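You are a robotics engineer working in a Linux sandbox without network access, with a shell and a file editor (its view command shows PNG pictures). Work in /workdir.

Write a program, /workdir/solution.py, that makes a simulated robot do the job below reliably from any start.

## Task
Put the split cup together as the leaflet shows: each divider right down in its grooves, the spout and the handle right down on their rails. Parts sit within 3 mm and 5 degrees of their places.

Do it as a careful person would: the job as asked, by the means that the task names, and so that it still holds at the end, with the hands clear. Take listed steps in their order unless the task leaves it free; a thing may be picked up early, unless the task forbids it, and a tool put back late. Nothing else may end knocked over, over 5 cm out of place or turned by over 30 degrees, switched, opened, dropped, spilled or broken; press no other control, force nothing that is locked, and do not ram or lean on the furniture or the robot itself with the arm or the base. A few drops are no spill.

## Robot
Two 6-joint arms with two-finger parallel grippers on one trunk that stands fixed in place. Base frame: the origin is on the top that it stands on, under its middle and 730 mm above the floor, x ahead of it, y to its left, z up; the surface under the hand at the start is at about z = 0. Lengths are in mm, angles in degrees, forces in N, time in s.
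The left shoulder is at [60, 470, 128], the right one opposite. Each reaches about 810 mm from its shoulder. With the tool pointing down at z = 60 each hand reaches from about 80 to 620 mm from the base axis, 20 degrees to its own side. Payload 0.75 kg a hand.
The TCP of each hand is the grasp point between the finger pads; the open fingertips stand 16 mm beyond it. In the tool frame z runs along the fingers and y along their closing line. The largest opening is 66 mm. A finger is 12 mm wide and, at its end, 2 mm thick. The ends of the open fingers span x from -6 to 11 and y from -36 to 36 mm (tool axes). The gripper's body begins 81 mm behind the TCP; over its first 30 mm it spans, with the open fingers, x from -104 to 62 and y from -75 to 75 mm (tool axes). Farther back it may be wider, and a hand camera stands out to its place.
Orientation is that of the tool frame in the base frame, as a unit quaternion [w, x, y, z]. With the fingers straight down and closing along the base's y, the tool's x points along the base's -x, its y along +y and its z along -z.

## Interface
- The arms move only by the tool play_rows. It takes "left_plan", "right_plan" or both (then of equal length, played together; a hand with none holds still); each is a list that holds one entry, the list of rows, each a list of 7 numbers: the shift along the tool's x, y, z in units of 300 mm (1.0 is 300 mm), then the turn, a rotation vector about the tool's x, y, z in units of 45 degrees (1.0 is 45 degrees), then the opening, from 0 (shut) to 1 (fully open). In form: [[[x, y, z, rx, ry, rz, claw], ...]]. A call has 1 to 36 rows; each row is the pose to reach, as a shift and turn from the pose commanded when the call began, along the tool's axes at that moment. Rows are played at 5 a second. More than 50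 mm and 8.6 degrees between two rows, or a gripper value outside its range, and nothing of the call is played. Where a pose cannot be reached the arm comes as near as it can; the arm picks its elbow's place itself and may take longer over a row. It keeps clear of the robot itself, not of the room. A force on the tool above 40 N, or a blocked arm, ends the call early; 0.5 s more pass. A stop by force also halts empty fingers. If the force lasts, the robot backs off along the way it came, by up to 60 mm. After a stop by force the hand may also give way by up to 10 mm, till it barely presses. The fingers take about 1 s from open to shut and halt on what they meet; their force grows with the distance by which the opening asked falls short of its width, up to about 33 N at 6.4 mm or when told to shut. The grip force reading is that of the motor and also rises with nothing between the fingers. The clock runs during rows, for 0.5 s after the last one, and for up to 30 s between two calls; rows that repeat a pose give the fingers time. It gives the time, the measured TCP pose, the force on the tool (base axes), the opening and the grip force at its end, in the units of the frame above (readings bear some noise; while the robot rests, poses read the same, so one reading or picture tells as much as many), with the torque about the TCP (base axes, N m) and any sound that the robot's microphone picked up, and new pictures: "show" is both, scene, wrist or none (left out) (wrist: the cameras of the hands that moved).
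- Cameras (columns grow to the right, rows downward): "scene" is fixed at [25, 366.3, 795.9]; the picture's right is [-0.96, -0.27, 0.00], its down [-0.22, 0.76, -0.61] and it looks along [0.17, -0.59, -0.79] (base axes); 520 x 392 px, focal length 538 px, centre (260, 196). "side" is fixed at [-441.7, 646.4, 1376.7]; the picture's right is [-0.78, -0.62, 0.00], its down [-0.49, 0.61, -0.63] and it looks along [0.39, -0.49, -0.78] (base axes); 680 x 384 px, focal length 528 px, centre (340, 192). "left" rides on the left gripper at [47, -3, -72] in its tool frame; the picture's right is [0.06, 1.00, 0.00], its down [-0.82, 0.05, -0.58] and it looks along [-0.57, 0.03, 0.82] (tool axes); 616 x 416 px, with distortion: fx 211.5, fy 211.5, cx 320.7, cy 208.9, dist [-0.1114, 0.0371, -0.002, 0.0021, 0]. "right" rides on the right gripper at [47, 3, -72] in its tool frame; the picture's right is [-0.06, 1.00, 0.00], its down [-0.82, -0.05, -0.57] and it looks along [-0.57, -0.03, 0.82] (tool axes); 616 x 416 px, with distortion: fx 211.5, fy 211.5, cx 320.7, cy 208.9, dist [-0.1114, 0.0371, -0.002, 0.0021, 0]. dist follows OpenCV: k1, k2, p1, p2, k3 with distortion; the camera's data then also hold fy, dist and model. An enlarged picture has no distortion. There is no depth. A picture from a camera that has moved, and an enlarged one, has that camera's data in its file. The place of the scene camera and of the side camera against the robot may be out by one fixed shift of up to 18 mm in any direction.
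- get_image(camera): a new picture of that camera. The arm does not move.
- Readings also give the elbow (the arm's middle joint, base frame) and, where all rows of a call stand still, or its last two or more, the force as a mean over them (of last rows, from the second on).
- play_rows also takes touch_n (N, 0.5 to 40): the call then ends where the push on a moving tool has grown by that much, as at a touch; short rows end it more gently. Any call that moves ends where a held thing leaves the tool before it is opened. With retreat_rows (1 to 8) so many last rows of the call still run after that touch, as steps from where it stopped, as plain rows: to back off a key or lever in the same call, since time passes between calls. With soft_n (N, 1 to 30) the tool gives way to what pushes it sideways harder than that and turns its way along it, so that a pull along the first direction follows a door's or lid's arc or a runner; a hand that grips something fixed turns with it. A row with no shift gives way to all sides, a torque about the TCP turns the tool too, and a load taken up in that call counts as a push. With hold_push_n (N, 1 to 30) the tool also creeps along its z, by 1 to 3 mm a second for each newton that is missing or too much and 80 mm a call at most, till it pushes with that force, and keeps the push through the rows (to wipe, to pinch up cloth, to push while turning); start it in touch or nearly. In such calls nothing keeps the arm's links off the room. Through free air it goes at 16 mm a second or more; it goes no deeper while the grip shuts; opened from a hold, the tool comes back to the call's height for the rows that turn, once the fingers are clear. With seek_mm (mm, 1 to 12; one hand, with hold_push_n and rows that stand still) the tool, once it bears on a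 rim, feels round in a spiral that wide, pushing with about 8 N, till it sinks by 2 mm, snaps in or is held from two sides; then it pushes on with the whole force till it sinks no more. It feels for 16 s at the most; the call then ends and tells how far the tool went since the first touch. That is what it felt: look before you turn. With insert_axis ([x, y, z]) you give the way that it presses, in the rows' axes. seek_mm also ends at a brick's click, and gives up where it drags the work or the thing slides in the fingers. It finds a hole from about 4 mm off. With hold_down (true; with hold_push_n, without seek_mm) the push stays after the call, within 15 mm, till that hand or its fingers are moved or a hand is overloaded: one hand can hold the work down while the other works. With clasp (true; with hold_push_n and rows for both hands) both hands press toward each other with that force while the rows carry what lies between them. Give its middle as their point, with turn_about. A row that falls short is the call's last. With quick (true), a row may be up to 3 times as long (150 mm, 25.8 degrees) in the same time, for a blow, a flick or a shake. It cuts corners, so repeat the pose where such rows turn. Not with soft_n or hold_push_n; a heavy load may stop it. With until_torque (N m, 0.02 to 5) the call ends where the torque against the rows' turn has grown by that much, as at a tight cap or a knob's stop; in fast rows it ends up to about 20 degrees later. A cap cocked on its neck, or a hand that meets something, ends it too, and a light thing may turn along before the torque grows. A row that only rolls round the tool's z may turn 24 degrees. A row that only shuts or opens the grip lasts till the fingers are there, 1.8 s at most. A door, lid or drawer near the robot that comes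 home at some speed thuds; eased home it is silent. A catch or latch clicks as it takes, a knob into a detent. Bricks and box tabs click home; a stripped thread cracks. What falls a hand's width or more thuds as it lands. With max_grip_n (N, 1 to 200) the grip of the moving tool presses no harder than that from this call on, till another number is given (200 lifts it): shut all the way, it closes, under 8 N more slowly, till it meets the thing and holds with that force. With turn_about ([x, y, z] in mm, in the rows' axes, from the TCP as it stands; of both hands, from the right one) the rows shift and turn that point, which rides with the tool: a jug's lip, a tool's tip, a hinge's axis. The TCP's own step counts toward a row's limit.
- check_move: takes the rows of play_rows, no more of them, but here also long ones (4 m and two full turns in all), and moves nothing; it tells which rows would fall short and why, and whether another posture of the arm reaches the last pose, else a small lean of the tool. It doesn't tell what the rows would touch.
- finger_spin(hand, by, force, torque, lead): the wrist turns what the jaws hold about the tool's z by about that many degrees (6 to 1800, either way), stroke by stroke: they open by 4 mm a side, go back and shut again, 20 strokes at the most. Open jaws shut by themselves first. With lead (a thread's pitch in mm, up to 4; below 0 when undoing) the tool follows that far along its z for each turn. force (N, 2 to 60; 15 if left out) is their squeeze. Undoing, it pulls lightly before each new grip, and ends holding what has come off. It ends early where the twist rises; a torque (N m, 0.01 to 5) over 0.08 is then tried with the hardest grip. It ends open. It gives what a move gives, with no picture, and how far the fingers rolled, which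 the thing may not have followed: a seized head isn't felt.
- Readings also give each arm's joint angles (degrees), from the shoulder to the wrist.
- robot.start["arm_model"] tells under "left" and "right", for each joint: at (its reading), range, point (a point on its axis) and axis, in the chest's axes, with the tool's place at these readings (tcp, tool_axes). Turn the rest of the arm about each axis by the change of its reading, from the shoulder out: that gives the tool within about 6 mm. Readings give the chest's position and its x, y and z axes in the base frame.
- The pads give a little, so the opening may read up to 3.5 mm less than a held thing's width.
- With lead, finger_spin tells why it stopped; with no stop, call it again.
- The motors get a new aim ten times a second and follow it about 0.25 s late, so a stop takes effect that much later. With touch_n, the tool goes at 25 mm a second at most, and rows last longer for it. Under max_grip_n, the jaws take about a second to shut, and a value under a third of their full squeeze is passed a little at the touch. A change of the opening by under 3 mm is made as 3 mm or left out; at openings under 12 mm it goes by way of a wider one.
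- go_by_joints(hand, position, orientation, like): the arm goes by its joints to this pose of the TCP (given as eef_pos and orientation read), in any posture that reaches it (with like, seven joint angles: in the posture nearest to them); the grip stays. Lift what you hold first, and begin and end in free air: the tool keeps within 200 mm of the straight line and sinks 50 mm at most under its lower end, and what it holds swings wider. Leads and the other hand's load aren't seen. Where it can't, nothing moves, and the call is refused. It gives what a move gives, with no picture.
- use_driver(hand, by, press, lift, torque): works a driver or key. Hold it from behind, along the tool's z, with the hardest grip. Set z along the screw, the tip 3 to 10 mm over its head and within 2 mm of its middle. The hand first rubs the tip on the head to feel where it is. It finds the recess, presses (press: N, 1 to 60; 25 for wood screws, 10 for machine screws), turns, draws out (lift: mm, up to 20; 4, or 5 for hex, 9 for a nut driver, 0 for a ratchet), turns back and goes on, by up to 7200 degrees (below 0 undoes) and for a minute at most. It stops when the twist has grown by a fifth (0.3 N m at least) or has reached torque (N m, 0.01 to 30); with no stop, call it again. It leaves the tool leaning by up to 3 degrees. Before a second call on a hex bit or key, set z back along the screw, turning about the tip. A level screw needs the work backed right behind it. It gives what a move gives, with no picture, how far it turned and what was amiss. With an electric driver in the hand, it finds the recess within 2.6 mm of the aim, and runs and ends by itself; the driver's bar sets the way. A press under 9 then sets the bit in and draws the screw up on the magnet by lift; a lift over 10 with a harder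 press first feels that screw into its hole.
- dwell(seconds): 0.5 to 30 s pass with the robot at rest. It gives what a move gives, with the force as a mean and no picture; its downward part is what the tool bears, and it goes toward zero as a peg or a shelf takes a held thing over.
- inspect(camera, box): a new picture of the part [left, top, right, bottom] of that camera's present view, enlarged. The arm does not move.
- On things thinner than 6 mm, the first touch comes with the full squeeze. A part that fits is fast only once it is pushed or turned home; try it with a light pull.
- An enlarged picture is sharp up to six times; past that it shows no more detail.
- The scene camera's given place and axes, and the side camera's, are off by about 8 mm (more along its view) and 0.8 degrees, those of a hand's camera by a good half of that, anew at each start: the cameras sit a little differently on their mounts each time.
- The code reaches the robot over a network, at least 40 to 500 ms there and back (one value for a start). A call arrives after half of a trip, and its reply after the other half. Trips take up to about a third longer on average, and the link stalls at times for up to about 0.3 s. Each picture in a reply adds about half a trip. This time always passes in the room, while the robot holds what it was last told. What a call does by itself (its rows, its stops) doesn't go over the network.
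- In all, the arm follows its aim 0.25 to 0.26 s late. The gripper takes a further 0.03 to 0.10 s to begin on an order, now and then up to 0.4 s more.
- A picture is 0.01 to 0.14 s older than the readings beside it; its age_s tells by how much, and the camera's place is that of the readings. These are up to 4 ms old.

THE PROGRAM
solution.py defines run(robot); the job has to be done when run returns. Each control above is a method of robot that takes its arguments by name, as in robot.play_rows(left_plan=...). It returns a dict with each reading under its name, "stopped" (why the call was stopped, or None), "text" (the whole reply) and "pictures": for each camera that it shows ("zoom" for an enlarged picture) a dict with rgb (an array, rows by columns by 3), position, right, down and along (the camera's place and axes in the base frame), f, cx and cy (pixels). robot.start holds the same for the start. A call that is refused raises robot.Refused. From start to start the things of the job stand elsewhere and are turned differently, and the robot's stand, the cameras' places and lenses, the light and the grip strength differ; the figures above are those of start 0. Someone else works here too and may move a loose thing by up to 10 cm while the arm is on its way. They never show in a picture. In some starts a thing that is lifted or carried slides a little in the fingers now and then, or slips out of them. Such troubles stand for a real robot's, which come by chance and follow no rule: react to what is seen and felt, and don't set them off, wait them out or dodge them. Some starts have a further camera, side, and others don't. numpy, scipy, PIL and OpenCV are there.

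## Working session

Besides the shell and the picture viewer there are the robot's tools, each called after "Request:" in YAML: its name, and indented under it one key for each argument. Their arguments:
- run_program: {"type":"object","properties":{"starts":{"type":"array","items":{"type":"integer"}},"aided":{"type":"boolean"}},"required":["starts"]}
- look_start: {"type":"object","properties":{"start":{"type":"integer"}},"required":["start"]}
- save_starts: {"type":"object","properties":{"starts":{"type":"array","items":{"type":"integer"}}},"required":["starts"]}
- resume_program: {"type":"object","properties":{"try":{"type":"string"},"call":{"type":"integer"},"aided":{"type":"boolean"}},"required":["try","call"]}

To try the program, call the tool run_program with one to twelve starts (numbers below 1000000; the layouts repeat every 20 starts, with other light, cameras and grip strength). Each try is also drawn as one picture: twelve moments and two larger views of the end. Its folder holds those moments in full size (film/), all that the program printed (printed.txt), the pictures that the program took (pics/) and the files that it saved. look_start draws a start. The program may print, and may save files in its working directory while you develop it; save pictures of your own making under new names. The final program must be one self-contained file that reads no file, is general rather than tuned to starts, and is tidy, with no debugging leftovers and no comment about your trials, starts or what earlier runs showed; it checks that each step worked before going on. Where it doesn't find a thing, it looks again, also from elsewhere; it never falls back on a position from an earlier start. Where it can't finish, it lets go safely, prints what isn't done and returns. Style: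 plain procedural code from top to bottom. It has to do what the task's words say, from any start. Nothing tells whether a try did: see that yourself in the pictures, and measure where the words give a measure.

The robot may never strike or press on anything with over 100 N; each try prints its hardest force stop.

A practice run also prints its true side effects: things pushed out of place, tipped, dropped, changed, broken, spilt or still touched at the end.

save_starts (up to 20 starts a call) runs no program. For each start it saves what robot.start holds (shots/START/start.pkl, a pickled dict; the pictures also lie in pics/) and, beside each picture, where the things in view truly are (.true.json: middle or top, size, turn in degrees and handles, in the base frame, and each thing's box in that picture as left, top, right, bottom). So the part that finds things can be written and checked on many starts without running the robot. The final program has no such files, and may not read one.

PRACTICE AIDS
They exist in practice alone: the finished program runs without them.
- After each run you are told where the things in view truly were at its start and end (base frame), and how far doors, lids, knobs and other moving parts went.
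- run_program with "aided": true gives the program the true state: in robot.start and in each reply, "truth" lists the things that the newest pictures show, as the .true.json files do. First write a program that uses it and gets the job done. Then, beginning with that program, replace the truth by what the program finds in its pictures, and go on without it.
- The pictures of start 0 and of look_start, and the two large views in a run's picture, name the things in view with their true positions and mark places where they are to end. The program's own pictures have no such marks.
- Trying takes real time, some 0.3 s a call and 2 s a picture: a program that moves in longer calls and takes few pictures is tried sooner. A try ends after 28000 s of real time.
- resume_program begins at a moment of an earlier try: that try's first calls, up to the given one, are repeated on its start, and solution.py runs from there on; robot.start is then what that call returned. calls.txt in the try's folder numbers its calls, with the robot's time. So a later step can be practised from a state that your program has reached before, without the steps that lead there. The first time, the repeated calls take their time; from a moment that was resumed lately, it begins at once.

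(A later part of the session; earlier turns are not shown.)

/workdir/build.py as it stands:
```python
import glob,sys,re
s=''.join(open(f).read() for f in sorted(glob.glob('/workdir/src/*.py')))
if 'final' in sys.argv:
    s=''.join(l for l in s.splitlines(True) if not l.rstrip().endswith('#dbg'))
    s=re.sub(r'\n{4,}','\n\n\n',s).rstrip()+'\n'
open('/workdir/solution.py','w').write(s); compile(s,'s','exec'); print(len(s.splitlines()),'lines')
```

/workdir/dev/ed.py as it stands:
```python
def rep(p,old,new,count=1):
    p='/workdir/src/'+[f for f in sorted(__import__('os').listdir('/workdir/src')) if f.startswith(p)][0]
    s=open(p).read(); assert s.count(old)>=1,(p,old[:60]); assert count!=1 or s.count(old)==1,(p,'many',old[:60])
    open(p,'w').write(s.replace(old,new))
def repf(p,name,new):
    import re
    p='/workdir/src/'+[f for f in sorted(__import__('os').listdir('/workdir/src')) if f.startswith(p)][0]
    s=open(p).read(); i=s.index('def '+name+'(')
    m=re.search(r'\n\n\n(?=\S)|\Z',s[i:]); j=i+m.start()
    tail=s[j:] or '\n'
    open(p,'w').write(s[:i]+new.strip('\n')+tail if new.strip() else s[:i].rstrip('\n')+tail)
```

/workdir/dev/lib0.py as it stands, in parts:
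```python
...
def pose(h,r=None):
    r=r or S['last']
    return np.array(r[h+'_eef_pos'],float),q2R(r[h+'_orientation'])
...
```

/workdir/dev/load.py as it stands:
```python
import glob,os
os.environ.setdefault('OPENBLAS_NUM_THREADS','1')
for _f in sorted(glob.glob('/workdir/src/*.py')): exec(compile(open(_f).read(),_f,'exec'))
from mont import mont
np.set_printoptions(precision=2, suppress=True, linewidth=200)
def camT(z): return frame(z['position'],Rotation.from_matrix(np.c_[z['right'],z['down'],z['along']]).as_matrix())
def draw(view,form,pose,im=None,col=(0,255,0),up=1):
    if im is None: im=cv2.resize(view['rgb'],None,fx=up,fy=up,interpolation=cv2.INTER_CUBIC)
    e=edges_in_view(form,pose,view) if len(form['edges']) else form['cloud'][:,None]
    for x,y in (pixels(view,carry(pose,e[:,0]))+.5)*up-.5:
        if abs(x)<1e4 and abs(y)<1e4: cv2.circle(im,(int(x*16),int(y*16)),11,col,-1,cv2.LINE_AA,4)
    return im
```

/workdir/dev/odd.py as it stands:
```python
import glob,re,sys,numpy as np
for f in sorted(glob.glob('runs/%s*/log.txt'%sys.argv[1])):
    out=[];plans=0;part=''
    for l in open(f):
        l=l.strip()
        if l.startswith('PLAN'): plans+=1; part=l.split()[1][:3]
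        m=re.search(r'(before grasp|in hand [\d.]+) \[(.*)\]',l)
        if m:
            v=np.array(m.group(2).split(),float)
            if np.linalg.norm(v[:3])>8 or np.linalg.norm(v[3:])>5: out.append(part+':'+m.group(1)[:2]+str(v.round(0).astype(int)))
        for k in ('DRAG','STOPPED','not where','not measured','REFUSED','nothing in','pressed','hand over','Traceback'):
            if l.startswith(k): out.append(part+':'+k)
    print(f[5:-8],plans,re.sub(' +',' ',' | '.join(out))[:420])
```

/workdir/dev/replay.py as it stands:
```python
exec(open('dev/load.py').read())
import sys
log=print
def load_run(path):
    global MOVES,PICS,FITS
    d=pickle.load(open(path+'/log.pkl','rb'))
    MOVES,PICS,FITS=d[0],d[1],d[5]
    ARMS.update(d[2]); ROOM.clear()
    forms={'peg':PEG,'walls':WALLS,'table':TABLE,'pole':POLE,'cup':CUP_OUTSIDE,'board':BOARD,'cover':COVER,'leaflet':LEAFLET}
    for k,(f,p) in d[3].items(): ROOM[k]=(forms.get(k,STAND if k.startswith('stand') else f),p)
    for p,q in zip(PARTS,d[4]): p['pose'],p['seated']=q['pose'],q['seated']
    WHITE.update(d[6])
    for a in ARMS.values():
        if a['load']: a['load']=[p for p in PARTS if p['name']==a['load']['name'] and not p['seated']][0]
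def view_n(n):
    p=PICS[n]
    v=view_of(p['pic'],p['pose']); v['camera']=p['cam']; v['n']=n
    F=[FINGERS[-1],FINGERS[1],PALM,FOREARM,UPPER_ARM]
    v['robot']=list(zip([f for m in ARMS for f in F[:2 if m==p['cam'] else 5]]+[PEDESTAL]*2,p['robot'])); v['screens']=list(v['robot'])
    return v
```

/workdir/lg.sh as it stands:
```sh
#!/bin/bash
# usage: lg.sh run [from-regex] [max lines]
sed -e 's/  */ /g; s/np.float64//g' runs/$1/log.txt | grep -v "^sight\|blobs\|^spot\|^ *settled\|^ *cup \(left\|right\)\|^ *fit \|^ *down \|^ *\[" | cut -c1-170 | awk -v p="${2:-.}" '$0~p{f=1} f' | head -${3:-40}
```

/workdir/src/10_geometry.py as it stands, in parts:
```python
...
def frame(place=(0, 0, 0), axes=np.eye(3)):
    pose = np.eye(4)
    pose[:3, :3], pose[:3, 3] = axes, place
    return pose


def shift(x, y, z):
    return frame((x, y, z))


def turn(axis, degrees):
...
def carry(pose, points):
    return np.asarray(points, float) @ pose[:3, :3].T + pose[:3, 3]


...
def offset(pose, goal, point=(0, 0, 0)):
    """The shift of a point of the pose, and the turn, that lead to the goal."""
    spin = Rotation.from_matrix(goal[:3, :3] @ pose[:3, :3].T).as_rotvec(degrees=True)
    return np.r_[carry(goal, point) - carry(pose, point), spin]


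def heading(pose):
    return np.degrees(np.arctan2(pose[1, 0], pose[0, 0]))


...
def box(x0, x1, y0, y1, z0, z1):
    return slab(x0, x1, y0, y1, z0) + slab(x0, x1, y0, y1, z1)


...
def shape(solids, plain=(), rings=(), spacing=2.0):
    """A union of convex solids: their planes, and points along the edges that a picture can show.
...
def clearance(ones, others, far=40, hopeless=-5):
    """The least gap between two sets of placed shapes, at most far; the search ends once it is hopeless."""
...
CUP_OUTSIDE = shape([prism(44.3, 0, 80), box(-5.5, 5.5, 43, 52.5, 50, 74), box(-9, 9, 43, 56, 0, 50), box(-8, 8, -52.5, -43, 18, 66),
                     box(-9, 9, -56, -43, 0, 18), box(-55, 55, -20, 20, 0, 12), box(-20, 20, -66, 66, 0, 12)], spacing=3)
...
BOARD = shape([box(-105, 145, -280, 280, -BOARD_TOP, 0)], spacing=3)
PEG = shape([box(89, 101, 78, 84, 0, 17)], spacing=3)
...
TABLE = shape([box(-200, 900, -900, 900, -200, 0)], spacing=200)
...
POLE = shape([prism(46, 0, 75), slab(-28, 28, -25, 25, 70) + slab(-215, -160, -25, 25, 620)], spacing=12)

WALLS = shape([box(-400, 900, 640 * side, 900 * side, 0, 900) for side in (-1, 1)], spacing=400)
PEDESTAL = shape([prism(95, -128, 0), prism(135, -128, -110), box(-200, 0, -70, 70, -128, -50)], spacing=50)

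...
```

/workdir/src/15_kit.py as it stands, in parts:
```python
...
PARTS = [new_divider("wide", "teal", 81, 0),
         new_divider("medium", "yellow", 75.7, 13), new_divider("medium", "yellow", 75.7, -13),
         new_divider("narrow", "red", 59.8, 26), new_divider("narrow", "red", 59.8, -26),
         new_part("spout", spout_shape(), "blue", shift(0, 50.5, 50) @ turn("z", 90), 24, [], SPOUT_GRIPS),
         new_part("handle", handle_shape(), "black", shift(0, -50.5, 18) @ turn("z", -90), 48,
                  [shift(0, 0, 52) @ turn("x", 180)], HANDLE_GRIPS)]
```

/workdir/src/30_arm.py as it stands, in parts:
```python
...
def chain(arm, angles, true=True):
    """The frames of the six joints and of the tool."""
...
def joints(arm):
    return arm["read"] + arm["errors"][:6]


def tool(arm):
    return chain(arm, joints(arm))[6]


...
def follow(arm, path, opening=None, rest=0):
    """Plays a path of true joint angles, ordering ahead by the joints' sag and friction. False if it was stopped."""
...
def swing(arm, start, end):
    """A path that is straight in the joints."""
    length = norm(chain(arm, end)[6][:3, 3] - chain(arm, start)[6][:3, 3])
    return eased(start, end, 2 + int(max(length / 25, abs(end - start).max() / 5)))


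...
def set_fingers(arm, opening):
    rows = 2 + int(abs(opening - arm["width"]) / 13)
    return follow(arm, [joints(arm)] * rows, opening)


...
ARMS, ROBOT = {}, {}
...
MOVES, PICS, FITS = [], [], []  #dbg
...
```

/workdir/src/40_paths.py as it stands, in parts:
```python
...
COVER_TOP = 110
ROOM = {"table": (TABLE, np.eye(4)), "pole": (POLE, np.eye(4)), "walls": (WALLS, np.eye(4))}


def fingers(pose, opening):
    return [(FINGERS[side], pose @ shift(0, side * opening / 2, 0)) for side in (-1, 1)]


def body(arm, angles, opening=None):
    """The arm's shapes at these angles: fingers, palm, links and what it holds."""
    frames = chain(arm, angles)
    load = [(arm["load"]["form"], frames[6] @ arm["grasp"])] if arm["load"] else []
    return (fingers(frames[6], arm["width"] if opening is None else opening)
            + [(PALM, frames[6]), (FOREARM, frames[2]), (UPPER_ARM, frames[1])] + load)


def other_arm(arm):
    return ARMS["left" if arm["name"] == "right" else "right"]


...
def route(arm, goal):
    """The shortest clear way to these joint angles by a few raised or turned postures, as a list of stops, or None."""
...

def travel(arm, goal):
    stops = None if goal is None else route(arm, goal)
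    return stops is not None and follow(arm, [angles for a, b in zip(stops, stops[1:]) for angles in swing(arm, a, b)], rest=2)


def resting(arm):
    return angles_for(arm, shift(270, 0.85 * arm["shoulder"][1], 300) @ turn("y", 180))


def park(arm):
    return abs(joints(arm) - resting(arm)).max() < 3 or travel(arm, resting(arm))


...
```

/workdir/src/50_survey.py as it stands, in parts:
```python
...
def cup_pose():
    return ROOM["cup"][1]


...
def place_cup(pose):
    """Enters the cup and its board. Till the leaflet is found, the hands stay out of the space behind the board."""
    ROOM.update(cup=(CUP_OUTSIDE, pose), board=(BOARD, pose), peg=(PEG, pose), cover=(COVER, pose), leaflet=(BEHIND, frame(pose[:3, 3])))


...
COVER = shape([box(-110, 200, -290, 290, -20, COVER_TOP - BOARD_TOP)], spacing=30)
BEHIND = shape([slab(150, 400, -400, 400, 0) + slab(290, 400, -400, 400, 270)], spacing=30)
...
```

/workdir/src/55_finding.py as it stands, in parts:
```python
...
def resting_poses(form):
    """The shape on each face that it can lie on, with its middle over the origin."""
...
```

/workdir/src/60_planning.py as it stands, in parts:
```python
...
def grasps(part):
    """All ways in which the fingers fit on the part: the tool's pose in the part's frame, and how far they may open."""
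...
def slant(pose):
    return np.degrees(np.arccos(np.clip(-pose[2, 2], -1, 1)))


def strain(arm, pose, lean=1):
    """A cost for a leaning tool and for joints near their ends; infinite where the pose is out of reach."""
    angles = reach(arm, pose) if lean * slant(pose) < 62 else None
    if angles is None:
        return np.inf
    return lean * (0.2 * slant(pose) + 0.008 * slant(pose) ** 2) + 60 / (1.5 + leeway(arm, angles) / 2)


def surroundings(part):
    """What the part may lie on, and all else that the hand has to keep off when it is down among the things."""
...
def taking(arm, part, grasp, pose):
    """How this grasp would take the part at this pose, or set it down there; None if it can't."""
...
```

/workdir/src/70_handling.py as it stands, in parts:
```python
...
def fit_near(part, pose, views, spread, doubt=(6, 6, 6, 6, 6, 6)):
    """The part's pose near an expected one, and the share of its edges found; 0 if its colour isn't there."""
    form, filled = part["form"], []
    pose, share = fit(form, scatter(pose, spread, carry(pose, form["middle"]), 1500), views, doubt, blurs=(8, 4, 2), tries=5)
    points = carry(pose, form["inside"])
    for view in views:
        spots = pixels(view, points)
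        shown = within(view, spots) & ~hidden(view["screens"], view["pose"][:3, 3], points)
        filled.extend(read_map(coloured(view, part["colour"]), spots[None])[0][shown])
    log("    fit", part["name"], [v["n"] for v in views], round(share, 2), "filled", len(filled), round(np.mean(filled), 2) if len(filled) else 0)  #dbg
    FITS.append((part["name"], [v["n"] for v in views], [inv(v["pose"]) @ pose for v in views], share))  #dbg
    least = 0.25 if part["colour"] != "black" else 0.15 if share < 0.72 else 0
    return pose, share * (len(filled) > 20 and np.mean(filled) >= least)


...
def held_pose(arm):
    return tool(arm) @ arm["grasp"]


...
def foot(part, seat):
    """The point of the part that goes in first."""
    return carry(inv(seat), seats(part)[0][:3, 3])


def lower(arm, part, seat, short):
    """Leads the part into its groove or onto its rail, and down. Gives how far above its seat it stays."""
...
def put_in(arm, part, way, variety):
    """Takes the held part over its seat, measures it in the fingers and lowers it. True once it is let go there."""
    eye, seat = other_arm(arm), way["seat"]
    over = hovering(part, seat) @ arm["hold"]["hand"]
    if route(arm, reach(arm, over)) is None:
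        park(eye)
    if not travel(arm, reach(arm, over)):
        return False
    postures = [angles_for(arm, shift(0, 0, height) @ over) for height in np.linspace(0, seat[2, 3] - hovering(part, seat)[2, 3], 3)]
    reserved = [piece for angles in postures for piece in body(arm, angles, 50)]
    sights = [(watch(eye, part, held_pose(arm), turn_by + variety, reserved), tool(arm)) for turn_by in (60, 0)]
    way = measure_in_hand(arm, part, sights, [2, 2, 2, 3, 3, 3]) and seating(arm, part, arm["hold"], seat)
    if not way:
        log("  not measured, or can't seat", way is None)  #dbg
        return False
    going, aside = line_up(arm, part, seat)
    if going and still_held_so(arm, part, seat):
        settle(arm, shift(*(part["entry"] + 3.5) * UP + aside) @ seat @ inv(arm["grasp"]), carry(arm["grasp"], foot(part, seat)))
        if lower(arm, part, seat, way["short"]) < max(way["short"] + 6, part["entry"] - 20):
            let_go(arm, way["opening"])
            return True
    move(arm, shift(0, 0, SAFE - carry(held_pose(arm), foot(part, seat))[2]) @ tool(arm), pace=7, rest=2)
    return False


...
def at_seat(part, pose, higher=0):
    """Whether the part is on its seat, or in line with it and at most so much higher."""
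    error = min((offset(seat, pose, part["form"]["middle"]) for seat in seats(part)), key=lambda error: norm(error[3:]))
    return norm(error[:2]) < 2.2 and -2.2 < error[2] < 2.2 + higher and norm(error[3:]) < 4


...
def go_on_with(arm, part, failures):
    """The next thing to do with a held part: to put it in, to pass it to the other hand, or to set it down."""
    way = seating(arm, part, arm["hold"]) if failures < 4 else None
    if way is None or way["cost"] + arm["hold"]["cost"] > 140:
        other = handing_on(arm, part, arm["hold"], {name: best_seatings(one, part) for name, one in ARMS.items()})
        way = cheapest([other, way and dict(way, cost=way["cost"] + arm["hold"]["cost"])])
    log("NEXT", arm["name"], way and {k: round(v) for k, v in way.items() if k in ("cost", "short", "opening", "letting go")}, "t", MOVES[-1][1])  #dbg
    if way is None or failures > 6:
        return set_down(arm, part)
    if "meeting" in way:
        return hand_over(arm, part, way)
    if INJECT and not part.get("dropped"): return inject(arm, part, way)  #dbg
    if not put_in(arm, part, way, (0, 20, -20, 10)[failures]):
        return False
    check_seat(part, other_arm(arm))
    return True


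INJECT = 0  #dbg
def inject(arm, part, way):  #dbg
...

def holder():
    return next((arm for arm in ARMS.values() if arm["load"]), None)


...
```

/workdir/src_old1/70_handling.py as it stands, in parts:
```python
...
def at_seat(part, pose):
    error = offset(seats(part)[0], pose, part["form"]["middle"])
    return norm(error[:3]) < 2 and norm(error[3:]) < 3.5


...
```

```bash
cd /workdir && python - <<'E'
exec(open('dev/ed.py').read())
rep('70','''    least = 0.25 if part["colour"] != "black" else 0.15 if share < 0.72 else 0
    return pose, share * (len(filled) > 20 and np.mean(filled) >= least)
''','''    return pose, share * (len(filled) > 20 and (share > 0.75 or np.mean(filled) > 0.2))
''')
rep('70','''    """The part's pose near an expected one, and the share of its edges found; 0 if its colour isn't there."""''',
'''    """The part's pose near an expected one, and the share of its edges found; 0 if they are few and its colour isn't there."""''')
rep('70','''        if lower(arm, part, seat, way["short"]) < max(way["short"] + 6, part["entry"] - 20):
''','''        in_line = norm(offset(held_pose(arm), seat, foot(part, seat))[:2]) < 3
        if in_line and lower(arm, part, seat, way["short"]) < max(way["short"] + 6, part["entry"] - 20):
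''')
rep('70','and norm(error[3:]) < 4','and norm(error[3:]) < 3.5')
repf('40','travel','''def travel(arm, goal):
    """Goes to these joint angles through free air. The miss at the end shows how far the kept order has drifted from the real one."""
    start, stops = tool(arm), None if goal is None else route(arm, goal)
    if stops is None or not follow(arm, [angles for a, b in zip(stops, stops[1:]) for angles in swing(arm, a, b)], rest=2):
        return False
    miss = offset(tool(arm), chain(arm, goal)[6])
    if norm(offset(start, tool(arm))[:3]) > 40:
        drifted = norm(miss[:3]) > 6 or norm(miss[3:]) > 1.1
        if drifted: log("  drifted", miss)  #dbg
        arm["order"] = arm["order"] - (1 if drifted else 0.15) * (goal - joints(arm))
    return True
''')
rep('10','''WALLS = shape([box(-400, 900, 640 * side, 900 * side, 0, 900) for side in (-1, 1)], spacing=400)
''','''WALLS = shape([box(-700, 600, -900, -625, -100, 900), box(390, 600, -900, 900, -100, 900)], spacing=400)
''')
rep('40','''ROOM = {"table": (TABLE, np.eye(4)), "pole": (POLE, np.eye(4)), "walls": (WALLS, np.eye(4))}
''','''ROOM = {"table": (TABLE, np.eye(4)), "pole": (POLE, np.eye(4)),
        "walls": (WALLS, shift(170, 50, 0))}                # as near as the stand lets them be, till the cup is found
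''')
rep('50','''    """Enters the cup and its board. Till the leaflet is found, the hands stay out of the space behind the board."""
    ROOM.update(cup=(CUP_OUTSIDE, pose), board=(BOARD, pose), peg=(PEG, pose), cover=(COVER, pose), leaflet=(BEHIND, frame(pose[:3, 3])))
''','''    """Enters the cup, its board and the walls. Till the leaflet is found, the hands stay out of the space behind the board."""
    ROOM.update(cup=(CUP_OUTSIDE, pose), board=(BOARD, pose), peg=(PEG, pose), cover=(COVER, pose),
                leaflet=(BEHIND, frame(pose[:3, 3])), walls=(WALLS, frame(pose[:3, 3])))
''')
E
cat > dev/t1.py <<'E'
exec(open('dev/replay.py').read())
# how near did past runs come to the wall model?
for path in sorted(glob.glob('runs/01[56]*')):
    load_run(path); w=(WALLS,frame(cup_pose()[:3,3])); a=ARMS['right']; a['load']=None
    g=[(round(clearance(body(a,m[3]+a['errors'][:6]),[w])),m[1]) for m in MOVES if m[0]=='right']
    print(path,round(cup_pose()[1,3]),sorted(g)[:3], 'rest',round(clearance(body(a,resting(a)),[w])))
E
python dev/t1.py
```

```text
runs/015_start1 50 [(-5, 235.2), (13, 549.9), (19, 347.7)] rest 23
runs/015_start11 51 [(-10, 759.6), (-8, 228.3), (14, 174.3)] rest 15
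runs/015_start12 -47 [(40, 7.3), (40, 58.7), (40, 65.6)] rest 40
runs/015_start13 -1 [(30, 710.2), (40, 7.4), (40, 58.7)] rest 40
runs/015_start2 -53 [(40, 7.1), (40, 64.4), (40, 72.5)] rest 40
runs/015_start6 -49 [(40, 7.3), (40, 62.3), (40, 70.3)] rest 40
runs/015_start7 1 [(40, 7.7), (40, 56.8), (40, 63.4)] rest 40
runs/015_start9 -99 [(40, 7.2), (40, 56.6), (40, 62.9)] rest 40
runs/016_start20 -101 [(40, 6.6), (40, 62.8), (40, 70.1)] rest 40
runs/016_start23 -50 [(40, 6.9), (40, 65.7), (40, 73.0)] rest 40
runs/016_start24 -105 [(40, 6.9), (40, 58.0), (40, 64.9)] rest 40
runs/016_start28 -101 [(40, 7.2), (40, 62.3), (40, 70.4)] rest 40
runs/016_start30 -98 [(40, 7.1), (40, 63.5), (40, 71.1)] rest 40
runs/016_start35 -53 [(40, 7.6), (40, 69.2), (40, 77.6)] rest 40
runs/016_start36 0 [(10, 328.1), (40, 6.3), (40, 59.4)] rest 40
runs/016_start37 49 [(-27, 744.2), (-24, 1028.4), (-1, 218.9)] rest 20
runs/016_start38 -97 [(40, 7.6), (40, 66.5), (40, 74.3)] rest 40
runs/016_start39 -99 [(40, 7.0), (40, 62.2), (40, 69.3)] rest 40
```

```bash
cd /workdir && python - <<'E'
exec(open('dev/ed.py').read())
rep('10','-900, -625,','-900, -638,')
s=open('src/70_handling.py').read()
a=s.index('INJECT = 0  #dbg'); b=s.index('def holder():')
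s=s[:a]+'''INJECT = 1  #dbg
plain_follow = follow  #dbg
def follow(arm, path, opening=None, rest=0):  #dbg
    part = arm["load"]  #dbg
    if INJECT and part and not part.get("dropped") and opening is None and not other_arm(arm)["load"]:  #dbg
        rng = np.random.default_rng(int(MOVES[-1][1] * 10))  #dbg
        part.setdefault("slip after", rng.uniform(5, 130) if rng.uniform() < 0.4 else rng.uniform(130, 400))  #dbg
        places = [chain(arm, q)[6][:3, 3] for q in [joints(arm)] + list(path)]; way = np.cumsum(norm(np.diff(places, axis=0), axis=1))  #dbg
        if way[-1] > part["slip after"]:  #dbg
            part["dropped"] = True  #dbg
            plain_follow(arm, path[:1 + int(np.argmax(way > part["slip after"]))]); log("INJECT", part["name"], carry(held_pose(arm), part["form"]["middle"]) - cup_pose()[:3, 3])  #dbg
            set_fingers(arm, arm["width"] + 14); follow(arm, [joints(arm)] * 3); set_fingers(arm, 0); follow(arm, [joints(arm)] * 3); arm["stopped"] = "left"  #dbg
            return False  #dbg
        part["slip after"] -= way[-1]  #dbg
    return plain_follow(arm, path, opening, rest)  #dbg


'''+s[b:]
s=s.replace('''    if INJECT and not part.get("dropped"): return inject(arm, part, way)  #dbg
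''','')
open('src/70_handling.py','w').write(s)
E
python build.py
```

```text
1886 lines
```

Request:
run_program:
  starts: [37,41,43,47]
  aided: true

```text
start 37: the program ran to its end; ended at 2257 s after 910 calls; force stops 0; side effects: none; picture: runs/017_start37/film.png
truly, at the start (base frame, mm): narrow divider middle [220.0, -85.0, 58.0], turned -90.0 degrees; medium divider middle [366.0, 260.0, 58.0], turned -90.0 degrees; wide divider middle [220.0, 185.0, 58.0], turned -90.0 degrees; medium divider middle [296.0, -160.0, 58.0], turned -90.0 degrees; narrow divider middle [295.0, 260.0, 58.0], turned -90.0 degrees; cup handle middle [396.0, -68.0, 37.0], turned 23.0 degrees; pouring spout middle [362.0, 106.0, 31.0], turned 37.0 degrees; blue poured coaster middle [435.0, -500.0, 4.0], turned -84.0 degrees; orange poured coaster middle [275.0, -490.0, 4.0], turned -93.0 degrees; red poured coaster middle [595.0, -485.0, 4.0], turned -95.0 degrees; yellow poured coaster middle [425.0, 585.0, 4.0], turned -97.0 degrees; purple poured coaster middle [265.0, 595.0, 4.0], turned -86.0 degrees; green poured coaster middle [585.0, 600.0, 4.0], turned -88.0 degrees
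truly, at the end (base frame, mm): narrow divider middle [244.0, 51.0, 62.0], turned -90.0 degrees; medium divider middle [283.0, 51.0, 62.0], turned 90.0 degrees; wide divider middle [271.0, 51.0, 62.0], turned -90.0 degrees; medium divider middle [257.0, 51.0, 62.0], turned -90.0 degrees; narrow divider middle [296.0, 51.0, 62.0], turned 91.0 degrees; cup handle middle [270.0, -17.0, 55.0], turned -90.0 degrees; pouring spout middle [270.0, 108.0, 81.0], turned 92.0 degrees; orange poured coaster middle [275.0, -490.0, 4.0], turned -93.0 degrees; purple poured coaster middle [265.0, 595.0, 4.0], turned -86.0 degrees; blue poured coaster middle [435.0, -500.0, 4.0], turned -84.0 degrees; yellow poured coaster middle [425.0, 585.0, 4.0], turned -97.0 degrees; split cup middle [270.0, 51.0, 51.0], turned -90.0 degrees
The cup is put together.

start 41: the program ran to its end; ended at 2400 s after 973 calls; force stops 0; side effects: none; picture: runs/017_start41/film.png
truly, at the start (base frame, mm): narrow divider middle [120.0, -85.0, 58.0], turned -90.0 degrees; medium divider middle [266.0, 260.0, 58.0], turned -90.0 degrees; wide divider middle [120.0, 185.0, 58.0], turned -90.0 degrees; medium divider middle [196.0, -160.0, 58.0], turned -90.0 degrees; narrow divider middle [195.0, 260.0, 58.0], turned -90.0 degrees; cup handle middle [263.0, -45.0, 37.0], turned 171.0 degrees; pouring spout middle [290.0, 157.0, 31.0], turned 7.0 degrees; blue poured coaster middle [335.0, -500.0, 4.0], turned -84.0 degrees; red poured coaster middle [495.0, -485.0, 4.0], turned -95.0 degrees; orange poured coaster middle [175.0, -490.0, 4.0], turned -93.0 degrees; yellow poured coaster middle [325.0, 585.0, 4.0], turned -97.0 degrees; split cup leaflet middle [461.0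, 140.0, 133.0], turned -89.0 degrees; purple poured coaster middle [165.0, 595.0, 4.0], turned -86.0 degrees; green poured coaster middle [485.0, 600.0, 4.0], turned -88.0 degrees; split cup middle [170.0, 50.0, 51.0], turned -90.0 degrees
truly, at the end (base frame, mm): narrow divider middle [120.0, -86.0, 58.0], turned -90.0 degrees; medium divider middle [224.0, 182.0, 13.0], turned 52.0 degrees; wide divider middle [169.0, 48.0, 62.0], turned -90.0 degrees; medium divider middle [182.0, 49.0, 62.0], turned -90.0 degrees; narrow divider middle [195.0, 259.0, 58.0], turned -90.0 degrees; cup handle middle [263.0, -46.0, 37.0], turned 171.0 degrees; pouring spout middle [329.0, 146.0, 12.0], turned 1.0 degrees; blue poured coaster middle [335.0, -500.0, 4.0], turned -84.0 degrees; orange poured coaster middle [175.0, -490.0, 4.0], turned -93.0 degrees; yellow poured coaster middle [325.0, 585.0, 4.0], turned -97.0 degrees; purple poured coaster middle [165.0, 595.0, 4.0], turned -86.0 degrees; red poured coaster middle [495.0, -485.0, 4.0], turned -95.0 degrees; split cup leaflet middle [461.0, 140.0, 133.0], turned -89.0 degrees; green poured coaster middle [485.0, 600.0, 4.0], turned -88.0 degrees; split cup middle [170.0, 49.0, 51.0], turned -90.0 degrees
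Not done, as the medium divider couldn't be fitted. Still out: medium divider, narrow divider, narrow divider, spout, handle.

start 43: the program ran to its end; ended at 2305 s after 1039 calls; force stops 0; side effects: none; picture: runs/017_start43/film.png
truly, at the start (base frame, mm): narrow divider middle [170.0, -185.0, 58.0], turned -90.0 degrees; medium divider middle [316.0, 160.0, 58.0], turned -90.0 degrees; wide divider middle [170.0, 85.0, 58.0], turned -90.0 degrees; medium divider middle [246.0, -260.0, 58.0], turned -90.0 degrees; narrow divider middle [245.0, 160.0, 58.0], turned -90.0 degrees; cup handle middle [356.0, -78.0, 37.0], turned -53.0 degrees; pouring spout middle [358.0, 52.0, 31.0], turned -120.0 degrees; split cup leaflet middle [503.0, -63.0, 133.0], turned -89.0 degrees; split cup middle [220.0, -50.0, 51.0], turned -90.0 degrees; cup parts board middle [240.0, -50.0, 18.0], turned -90.0 degrees; yellow poured coaster middle [375.0, 485.0, 4.0], turned -97.0 degrees; purple poured coaster middle [215.0, 495.0, 4.0], turned -86.0 degrees
truly, at the end (base frame, mm): narrow divider middle [245.0, -50.0, 62.0], turned -90.0 degrees; medium divider middle [232.0, -51.0, 62.0], turned -90.0 degrees; wide divider middle [219.0, -51.0, 62.0], turned -90.0 degrees; medium divider middle [206.0, -51.0, 62.0], turned -90.0 degrees; narrow divider middle [193.0, -51.0, 62.0], turned -90.0 degrees; cup handle middle [219.0, -118.0, 55.0], turned -90.0 degrees; pouring spout middle [219.0, 6.0, 81.0], turned 89.0 degrees; purple poured coaster middle [215.0, 495.0, 4.0], turned -86.0 degrees; yellow poured coaster middle [375.0, 485.0, 4.0], turned -97.0 degrees; orange poured coaster middle [225.0, -590.0, 4.0], turned -93.0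 degrees; blue poured coaster middle [385.0, -600.0, 4.0], turned -84.0 degrees; green poured coaster middle [535.0, 500.0, 4.0], turned -88.0 degrees; split cup middle [219.0, -51.0, 51.0], turned -90.0 degrees; red poured coaster middle [545.0, -585.0, 4.0], turned -95.0 degrees
The cup is put together.

start 47: the program ran to its end; ended at 1809 s after 776 calls; force stops 0; side effects: none; picture: runs/017_start47/film.png
truly, at the start (base frame, mm): narrow divider middle [270.0, -135.0, 58.0], turned -90.0 degrees; medium divider middle [416.0, 210.0, 58.0], turned -90.0 degrees; wide divider middle [270.0, 135.0, 58.0], turned -90.0 degrees; medium divider middle [346.0, -210.0, 58.0], turned -90.0 degrees; narrow divider middle [345.0, 210.0, 58.0], turned -90.0 degrees; cup handle middle [437.0, -151.0, 37.0], turned 87.0 degrees; pouring spout middle [438.0, 106.0, 31.0], turned -45.0 degrees; split cup middle [320.0, 0.0, 51.0], turned -90.0 degrees; cup parts board middle [340.0, 0.0, 18.0], turned -90.0 degrees; split cup leaflet middle [598.0, 1.0, 133.0], turned -95.0 degrees; purple poured coaster middle [315.0, 545.0, 4.0], turned -86.0 degrees
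truly, at the end (base frame, mm): narrow divider middle [346.0, -1.0, 62.0], turned 90.0 degrees; medium divider middle [333.0, 0.0, 62.0], turned -90.0 degrees; wide divider middle [320.0, 0.0, 62.0], turned -89.0 degrees; medium divider middle [307.0, 0.0, 62.0], turned -90.0 degrees; narrow divider middle [294.0, -1.0, 62.0], turned -90.0 degrees; cup handle middle [320.0, -68.0, 55.0], turned -90.0 degrees; pouring spout middle [320.0, 57.0, 81.0], turned 90.0 degrees; orange poured coaster middle [325.0, -540.0, 4.0], turned -93.0 degrees; purple poured coaster middle [315.0, 545.0, 4.0], turned -86.0 degrees; yellow poured coaster middle [475.0, 535.0, 4.0], turned -97.0 degrees; blue poured coaster middle [485.0, -550.0, 4.0], turned -84.0 degrees
The cup is put together.
```

```bash
cd /workdir; sed -i "s/'DRAG','STOPPED'/'DRAG','INJECT','drifted','STOPPED'/" dev/odd.py; python dev/odd.py 017; ./lg.sh 017_start41 "^PLAN medium" 400 | grep -v "entered\|not settled\|in hand\|^NEXT" | cut -c1-170 | head -90
```

```text
017_start37 14 wid:INJECT | wid:in[ 0 0 -9 0 0 0] | med:INJECT | med:nothing in | med:INJECT | med:nothing in | med:hand over | nar:INJECT | nar:nothing in | nar:DRAG | nar:pressed | nar:INJECT | nar:nothing in | nar:hand over | nar:hand over | spo:INJECT | spo:nothing in | spo:hand over | spo:in[ 1 -4 0 -1 0 -24] | han:INJECT | han:nothing in
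017_start41 35 wid:INJECT | wid:nothing in | med:INJECT | med:nothing in | med:DRAG | med:pressed | med:DRAG | med:pressed | med:DRAG | med:pressed | med:DRAG | med:pressed | med:DRAG | med:pressed | med:DRAG | med:pressed | med:DRAG | med:pressed | med:DRAG | med:pressed | med:DRAG | med:pressed | med:DRAG | med:pressed | med:DRAG | med:pressed | med:DRAG | med:pressed | med:DRAG | med:pressed | med:DRAG | med:pressed | med:DRAG |
017_start43 14 wid:INJECT | med:INJECT | med:nothing in | med:hand over | med:hand over | med:INJECT | med:nothing in | med:DRAG | med:pressed | med:hand over | med:hand over | nar:INJECT | nar:nothing in | nar:hand over | nar:hand over | nar:INJECT | nar:nothing in | spo:INJECT | spo:nothing in | spo:in[ 2 3 1 1 3 -8] | spo:hand over | spo:hand over | spo:hand over | han:INJECT | han:nothing in
017_start47 12 wid:INJECT | wid:nothing in | med:INJECT | med:nothing in | med:INJECT | med:nothing in | nar:INJECT | nar:nothing in | nar:STOPPED | nar:in[ 0 4 -7 3 0 0] | nar:not measured | nar:hand over | nar:hand over | nar:INJECT | nar:nothing in | spo:INJECT | spo:in[ 1 0 -11 0 0 -1] | han:INJECT | han:nothing in
PLAN medium divider ('left', 93, 'w', (3.0), 'bite', 10, 'slant', 0, 'open', (21.0), 'arm') t 368.8 cpu 63
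before grasp [-0.55 -1.03 -0.13 0.07 1.34 0.01]
grasp miss [ 0.21 0.09 0.12 -0.17 -0.13 0.03] width 1.8 of 3.0 [ 1.3 -1.4 6.4]
INJECT medium divider [ 38.11 33.66 172.4 ]
nothing in the fingers 0.0
sits medium divider 0.9 [-6.5 3.84 -7.3 1.61 0.72 1.38]
found medium divider [73, 74] 0.89 [268.88 195.24 11.26] -145.2 [-0. 1. -0.01] 9.3
found narrow divider [75, 76] 0.86 [118.27 -84.97 56.11] 89.3 [-0. 0. 1.] 9.6
found narrow divider [83, 84] 0.83 [198.96 259.23 57.05] 89.4 [-0. -0. 1.] 10.5
found spout [85, 86] 0.88 [331.65 143.89 9.69] -1.5 [-0.99 -0. 0.11] -2.0
found handle [87, 88] 0.76 [263.45 -46.97 37.63] 170.5 [-0. 0. 1.] 11.9
PLAN medium divider None t 521.0 cpu 91
DRAG ('left', 30, array([177.27, 52.02, 101.69]), array([100., 0., 0.]))
pressed [ 0.17 -0.28 13.06 0.09 -0.07 0.07] -0.05508538768108906 [ 0.2 -1.5 2.5]
pulled [ 0.84 0.21 11.81 -0.06 -0.33 -0.31] [-9.7 10.9 -1.2]
found medium divider [93, 94] 0.83 [ 194.27 -161.54 56.39] 89.2 [0. 0.02 1. ] 9.9
PLAN medium divider ('right', 104, 'w', (3.0), 'bite', 10, 'slant', 10, 'open', (21.0), 'arm') t 585.8 cpu 96
before grasp [ 0.46 0.56 -0.13 -0.02 1.02 0.08]
grasp miss [-0.31 0.62 1.23 -0.13 0.27 0.07] width 1.8 of 3.0 [-1.9 -3.2 2.1]
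sits medium divider 0.96 [-0.24 0.27 -0.04 0.09 -0.16 0.01]
PLAN medium divider None t 726.6 cpu 104
DRAG ('left', 0, array([268.88, 195.24, 15. ]), array([-42.29, -15.39, 0. ]))
pressed [-1.36 1.02 1.2 0.35 0.19 -0.19] 4.297958458214339 [-3.1 4.7 14.8]
pulled [-4.87 2.42 0.67 0.88 0.71 -0.19] [ 5.4 -4.6 2.3]
found medium divider [106, 107] 0.94 [235.24 180.38 12.06] -144.9 [ 0. 1. -0.] 10.4
PLAN medium divider None t 781.9 cpu 106
DRAG ('left', 0, array([235.24, 180.38, 15. ]), array([-45., 0., 0.]))
pressed [-1.41 0.83 1.07 0.41 0.1 -0.16] 4.431598417251429 [ 0.5 0.4 14.6]
pulled [-5.63 3.85 0.73 1.03 0.7 -0.14] [ 4.7 -5.4 4.5]
found medium divider [112, 113] 0.91 [192.71 175.49 12.1 ] -144.7 [-0. 1. -0.01] 10.0
PLAN medium divider None t 836.6 cpu 109
DRAG ('left', 0, array([192.71, 175.49, 15. ]), array([25., 0., 0.]))
pressed [-0.73 0.35 1.08 -0.05 0.18 -0.01] 4.420632240026723 [-3.3 6. 18. ]
pulled [2.22 6.2 0.52 0.58 0.05 0.31] [-6.9 5. 7.4]
found medium divider [118, 119] 0.93 [216.33 170.74 11.98] -145.3 [-0. 1. -0.01] 10.0
PLAN medium divider None t 893.1 cpu 112
DRAG ('left', 0, array([216.33, 170.74, 15. ]), array([19.15, 16.07, 0. ]))
pressed [-0.81 1.92 0.87 0.43 0.16 0.03] 4.627982370758151 [ 0.5 -1.4 15.7]
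pulled [0.82 4.74 0.62 0.87 0.49 0.17] [ 0.6 -7.1 3.6]
found medium divider [124, 125] 0.94 [235.58 181.89 11.44] -145.6 [-0. 1. -0.01] 9.5
PLAN medium divider None t 947.4 cpu 116
DRAG ('left', 0, array([235.58, 181.89, 15. ]), array([-23.49, -8.55, 0. ]))
pressed [-0.46 1.5 0.71 0.34 0.15 0. ] 4.787443736829076 [-1. -0.2 14.6]
pulled [-5.26 1.99 0.64 0.99 0.91 -0.2 ] [ 6. -3.8 5. ]
found medium divider [130, 131] 0.93 [216.03 170.28 12.28] -145.1 [-0. 1. 0.] 10.5
PLAN medium divider None t 1002.7 cpu 120
DRAG ('left', 0, array([216.03, 170.28, 15. ]), array([19.15, 16.07, 0. ]))
pressed [ 0.75 0.94 0.75 0.22 -0. 0.01] 4.745555252393089 [-0.6 -1.4 13.8]
pulled [0.96 6.71 0.5 1.29 0.65 0.14] [ 0.7 -7.3 6. ]
found medium divider [136, 137] 0.94 [236.07 181.97 11.63] -145.3 [-0. 1. -0.01] 9.7
PLAN medium divider None t 1058.6 cpu 124
DRAG ('left', 0, array([236.07, 181.97, 15. ]), array([-19.15, -16.07, 0. ]))
pressed [-0.1 -0.2 0.93 0.15 0.21 0.05] 4.574093440306861 [-2.2 6.9 15.5]
pulled [-5.87 2.07 0.57 0.5 0.64 -0.45] [0.1 6.8 7. ]
found medium divider [142, 143] 0.91 [222.08 163.07 11.44] -144.8 [-0. 1. -0.01] 9.5
PLAN medium divider None t 1115.0 cpu 128
DRAG ('left', 0, array([222.08, 163.07, 15. ]), array([-19.15, 16.07, 0. ]))
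pressed [0.14 0.7 0.78 0.2 0.06 0.01] 4.716280114246484 [-0.5 1.6 11.7]
pulled [-3.45 4.9 0.5 0.95 0.69 0.09] [ 5.1 -5.4 4.2]
found medium divider [148, 149] 0.89 [206.68 174.4 11.99] -144.7 [-0. 1. -0.] 10.4
PLAN medium divider None t 1169.5 cpu 133
DRAG ('left', 0, array([206.68, 174.4 , 15. ]), array([23.49, 8.55, 0. ]))
pressed [-1.6 2.2 0.82 0.38 0.25 0.04] 4.682705222103653 [ 0.5 0.9 14.3]
pulled [1.73 6.45 0.59 0.63 0.33 0.29] [-4.5 2.5 7.8]
found medium divider [154, 155] 0.94 [228.93 178.2 11.6 ] -145.3 [-0. 1. -0.01] 9.7
PLAN medium divider None t 1224.0 cpu 137
DRAG ('left', 0, array([228.93, 178.2 , 15. ]), array([-23.49, -8.55, 0. ]))
pressed [-0.55 0.87 0.68 0.36 0.33 0.06] 4.816490549433134 [-1. 0.3 13.3]
pulled [-5.39 3.08 0.56 1.01 0.63 -0.17] [ 4.5 -3.6 6.8]
found medium divider [160, 161] 0.93 [210.06 166.21 11.93] -145.2 [-0. 1. -0.01] 9.8
PLAN medium divider None t 1279.1 cpu 141
DRAG ('left', 0, array([210.06, 166.21, 15. ]), array([-12.5 , 21.65, 0. ]))
pressed [-1.3 2.18 0.63 0.53 0.3 0.17] 4.870703258304967 [-0.4 2.2 14.6]
pulled [-2.08 4.58 0.49 1.1 0.67 0.13] [ 3.7 -5.6 6. ]
found medium divider [166, 167] 0.92 [199.35 183.1 12. ] -145.3 [0. 1. 0.] 10.4
PLAN medium divider None t 1334.4 cpu 146
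DRAG ('left', 0, array([199.35, 183.1 , 15. ]), array([23.49, -8.55, 0. ]))
pressed [-0.7 0.85 0.56 0.4 0.32 -0.06] 4.941788534994981 [-2.2 4.6 17.6]
pulled [3.01 5.69 0.65 0.71 0.06 0.45] [-6.7 6.9 10.1]
found medium divider [172, 173] 0.91 [220.91 169.18 11.75] -146.0 [-0. 1. -0.01] 9.8
PLAN medium divider None t 1389.5 cpu 151
DRAG ('left', 0, array([220.91, 169.18, 15. ]), array([19.15, 16.07, 0. ]))
pressed [-0.72 1. 0.38 0.5 0.31 -0.03] 5.122680099202366 [-0.9 -1.2 15.5]
pulled [0.65 5.6 0.29 1.12 0.47 0.59] [ 1.7 -6.7 5.3]
found medium divider [178, 179] 0.93 [239.64 181. 11.59] -146.4 [-0. 1. -0.01] 9.7
PLAN medium divider None t 1444.7 cpu 155
DRAG ('left', 0, array([239.64, 181. , 15. ]), array([-23.49, -8.55, 0. ]))
pressed [-1.22 0.99 0.47 0.19 0.26 0.01] 5.032824940649263 [ 0.2 -1. 14.6]
pulled [-3.02 1.59 0.11 0.98 0.47 -0.09] [ 5.1 -4.3 3.2]
found medium divider [184, 185] 0.92 [218.15 172.63 11.92] -146.2 [-0. 1. -0.01] 10.0
```

```bash
cd /workdir && python - <<'E'
import cv2
im=cv2.imread('runs/017_start41/film/11_2400s.png') 
import glob; f=sorted(glob.glob('runs/017_start41/film/*'))[-1]; im=cv2.imread(f); print(f,im.shape)
cv2.imwrite('v/a.png',cv2.resize(im,None,fx=1.6,fy=1.6,interpolation=cv2.INTER_CUBIC))
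E
grep "STOPPED" runs/017_start47/log.txt | cut -c1-200
```

```text
runs/017_start41/film/11_2400s.png (400, 640, 3)
STOPPED None ['right hand out of reach, approached as far as the arm can: row 8 (row 8: joint 5 at its end (1 is at the shoulder); short by 6.0 mm and 0.0 degrees)']
```

View /workdir/v/a.png

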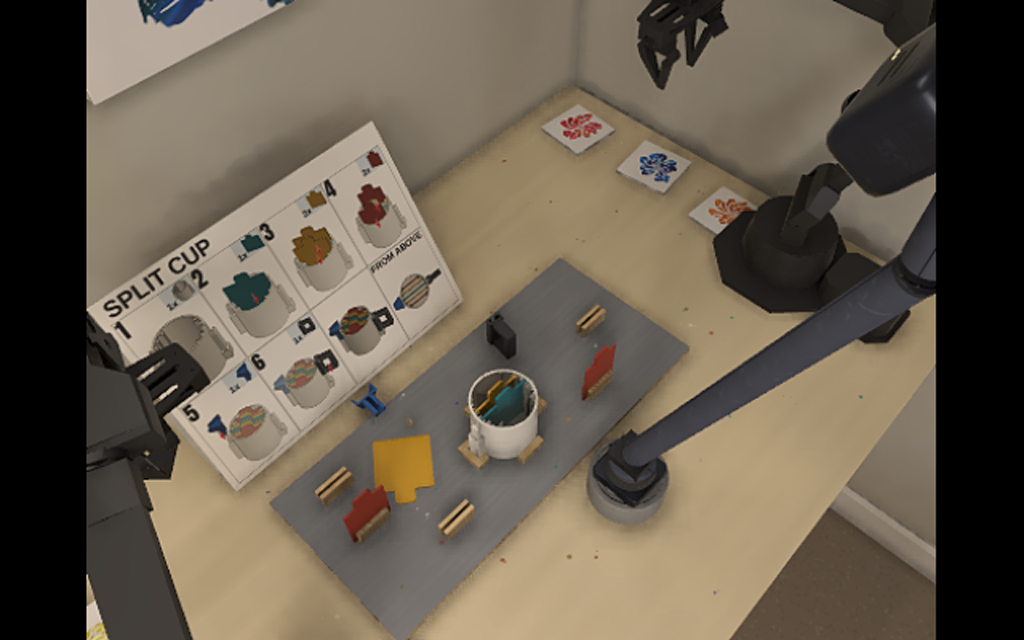

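```bash
cd /workdir && cat > dev/t1.py <<'E'
exec(open('dev/replay.py').read())
load_run('runs/017_start41')
print([ (p['name'],p['seated'],None if p['pose'] is None else carry(p['pose'],p['form']['middle'])) for p in PARTS], list(ROOM))
part=PARTS[2]; form=part['form']
f=[x for x in PICS if x['truth']]
base=[p for p in resting_poses(form) if p[2,1]>0.9][0]
base=turn('z',-145-heading(base))@base
base=shift(0,0,11)@base
print(heading(base),base[:3,2])
t=time.time()
for y in range(240,60,-15):
    row=''
    for x in range(130,320,10):
        there=shift(x,y,0)@base; part['pose']=there
        if clearance([(form,there)],surroundings(part)[1],5)<1: row+='  #'; continue
        offers = [(grasp["cost"] + strain(arm, there @ grasp["hand"]), arm, grasp) for arm in ARMS.values() for grasp in grasps(part) if slant(there @ grasp["hand"]) < 62]
        way = next(filter(None, (taking(arm, part, grasp, there) for _, arm, grasp in sorted(offers, key=lambda offer: offer[0])[:60])), None)
        row+='  .' if way is None else ' %2d'%(way['cost']/10)
    print(y,row)
print(time.time()-t, len(offers), sum(o[0]<np.inf for o in offers))
print([(round(slant(there@g['hand'])),round(g['bite']),g['width'],a['name'],round(c)) for c,a,g in sorted(offers, key=lambda offer: offer[0])[:40] if clearance(fingers(there@g['hand'],g['width']+6),[ROOM['board']])>-0.3])
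E
python dev/t1.py
```

```text
[('wide divider', np.True_, array([170.84,  49.62,  61.5 ])), ('medium divider', np.True_, array([183.84,  49.48,  61.5 ])), ('medium divider', False, None), ('narrow divider', False, array([118.27, -84.97,  57.5 ])), ('narrow divider', False, array([198.96, 259.23,  57.5 ])), ('spout', False, array([331.65, 143.89,  11.74])), ('handle', False, array([263.45, -46.97,  36.55]))] ['table', 'pole', 'walls', 'cup', 'board', 'peg', 'cover', 'leaflet', 'stand 6 9', 'stand 13 12', 'stand 9 -8', 'stand 5 -4', 'stand 9 13', 'stand 9 12']
-145.0 [-0.57  0.82  0.  ]
240   #  #  #  #  #  #  #  #  #  #  #  #  #  #  #  #  #  #  #
225   #  #  #  #  #  #  #  #  #  #  #  #  #  #  #  #  #  #  #
210   #  #  #  #  #  #  #  #  #  #  #  #  #  #  #  #  #  #  #
195   #  #  #  #  #  #  #  #  #  #  #  .  #  #  #  #  #  #  #
180   #  #  #  #  #  .  .  .  .  .  .  .  #  #  #  #  #  #  #
165   #  #  #  #  #  #  #  #  .  .  #  #  #  #  #  #  #  #  #
150   #  #  #  #  #  #  #  #  #  #  #  #  #  #  #  #  #  #  #
135   #  #  #  #  #  #  #  #  #  #  #  #  #  #  #  #  #  #  #
120   #  #  #  #  #  #  #  #  #  #  #  #  #  #  #  #  #  #  #
105   #  #  #  #  #  #  #  #  #  #  #  #  #  #  #  #  #  #  #
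90   #  #  #  #  #  #  #  #  #  #  #  #  #  #  #  #  #  #  #
75   #  #  #  #  #  #  #  #  #  #  #  #  #  #  .  .  .  .  .
2.6068286895751953 56 5Traceback (most recent call last):
  File "/workdir/dev/t1.py", line 21, in <module>
    print([(round(slant(there@g['hand'])),round(g['bite']),g['width'],a['name'],round(c)) for c,a,g in sorted(offers, key=lambda offer: offer[0])[:40] if clearance(fingers(there@g['hand'],g['width']+6),[ROOM['board']])>-0.3])
                                                                                ~~~~~^^^
OverflowError: cannot convert float infinity to integer
```

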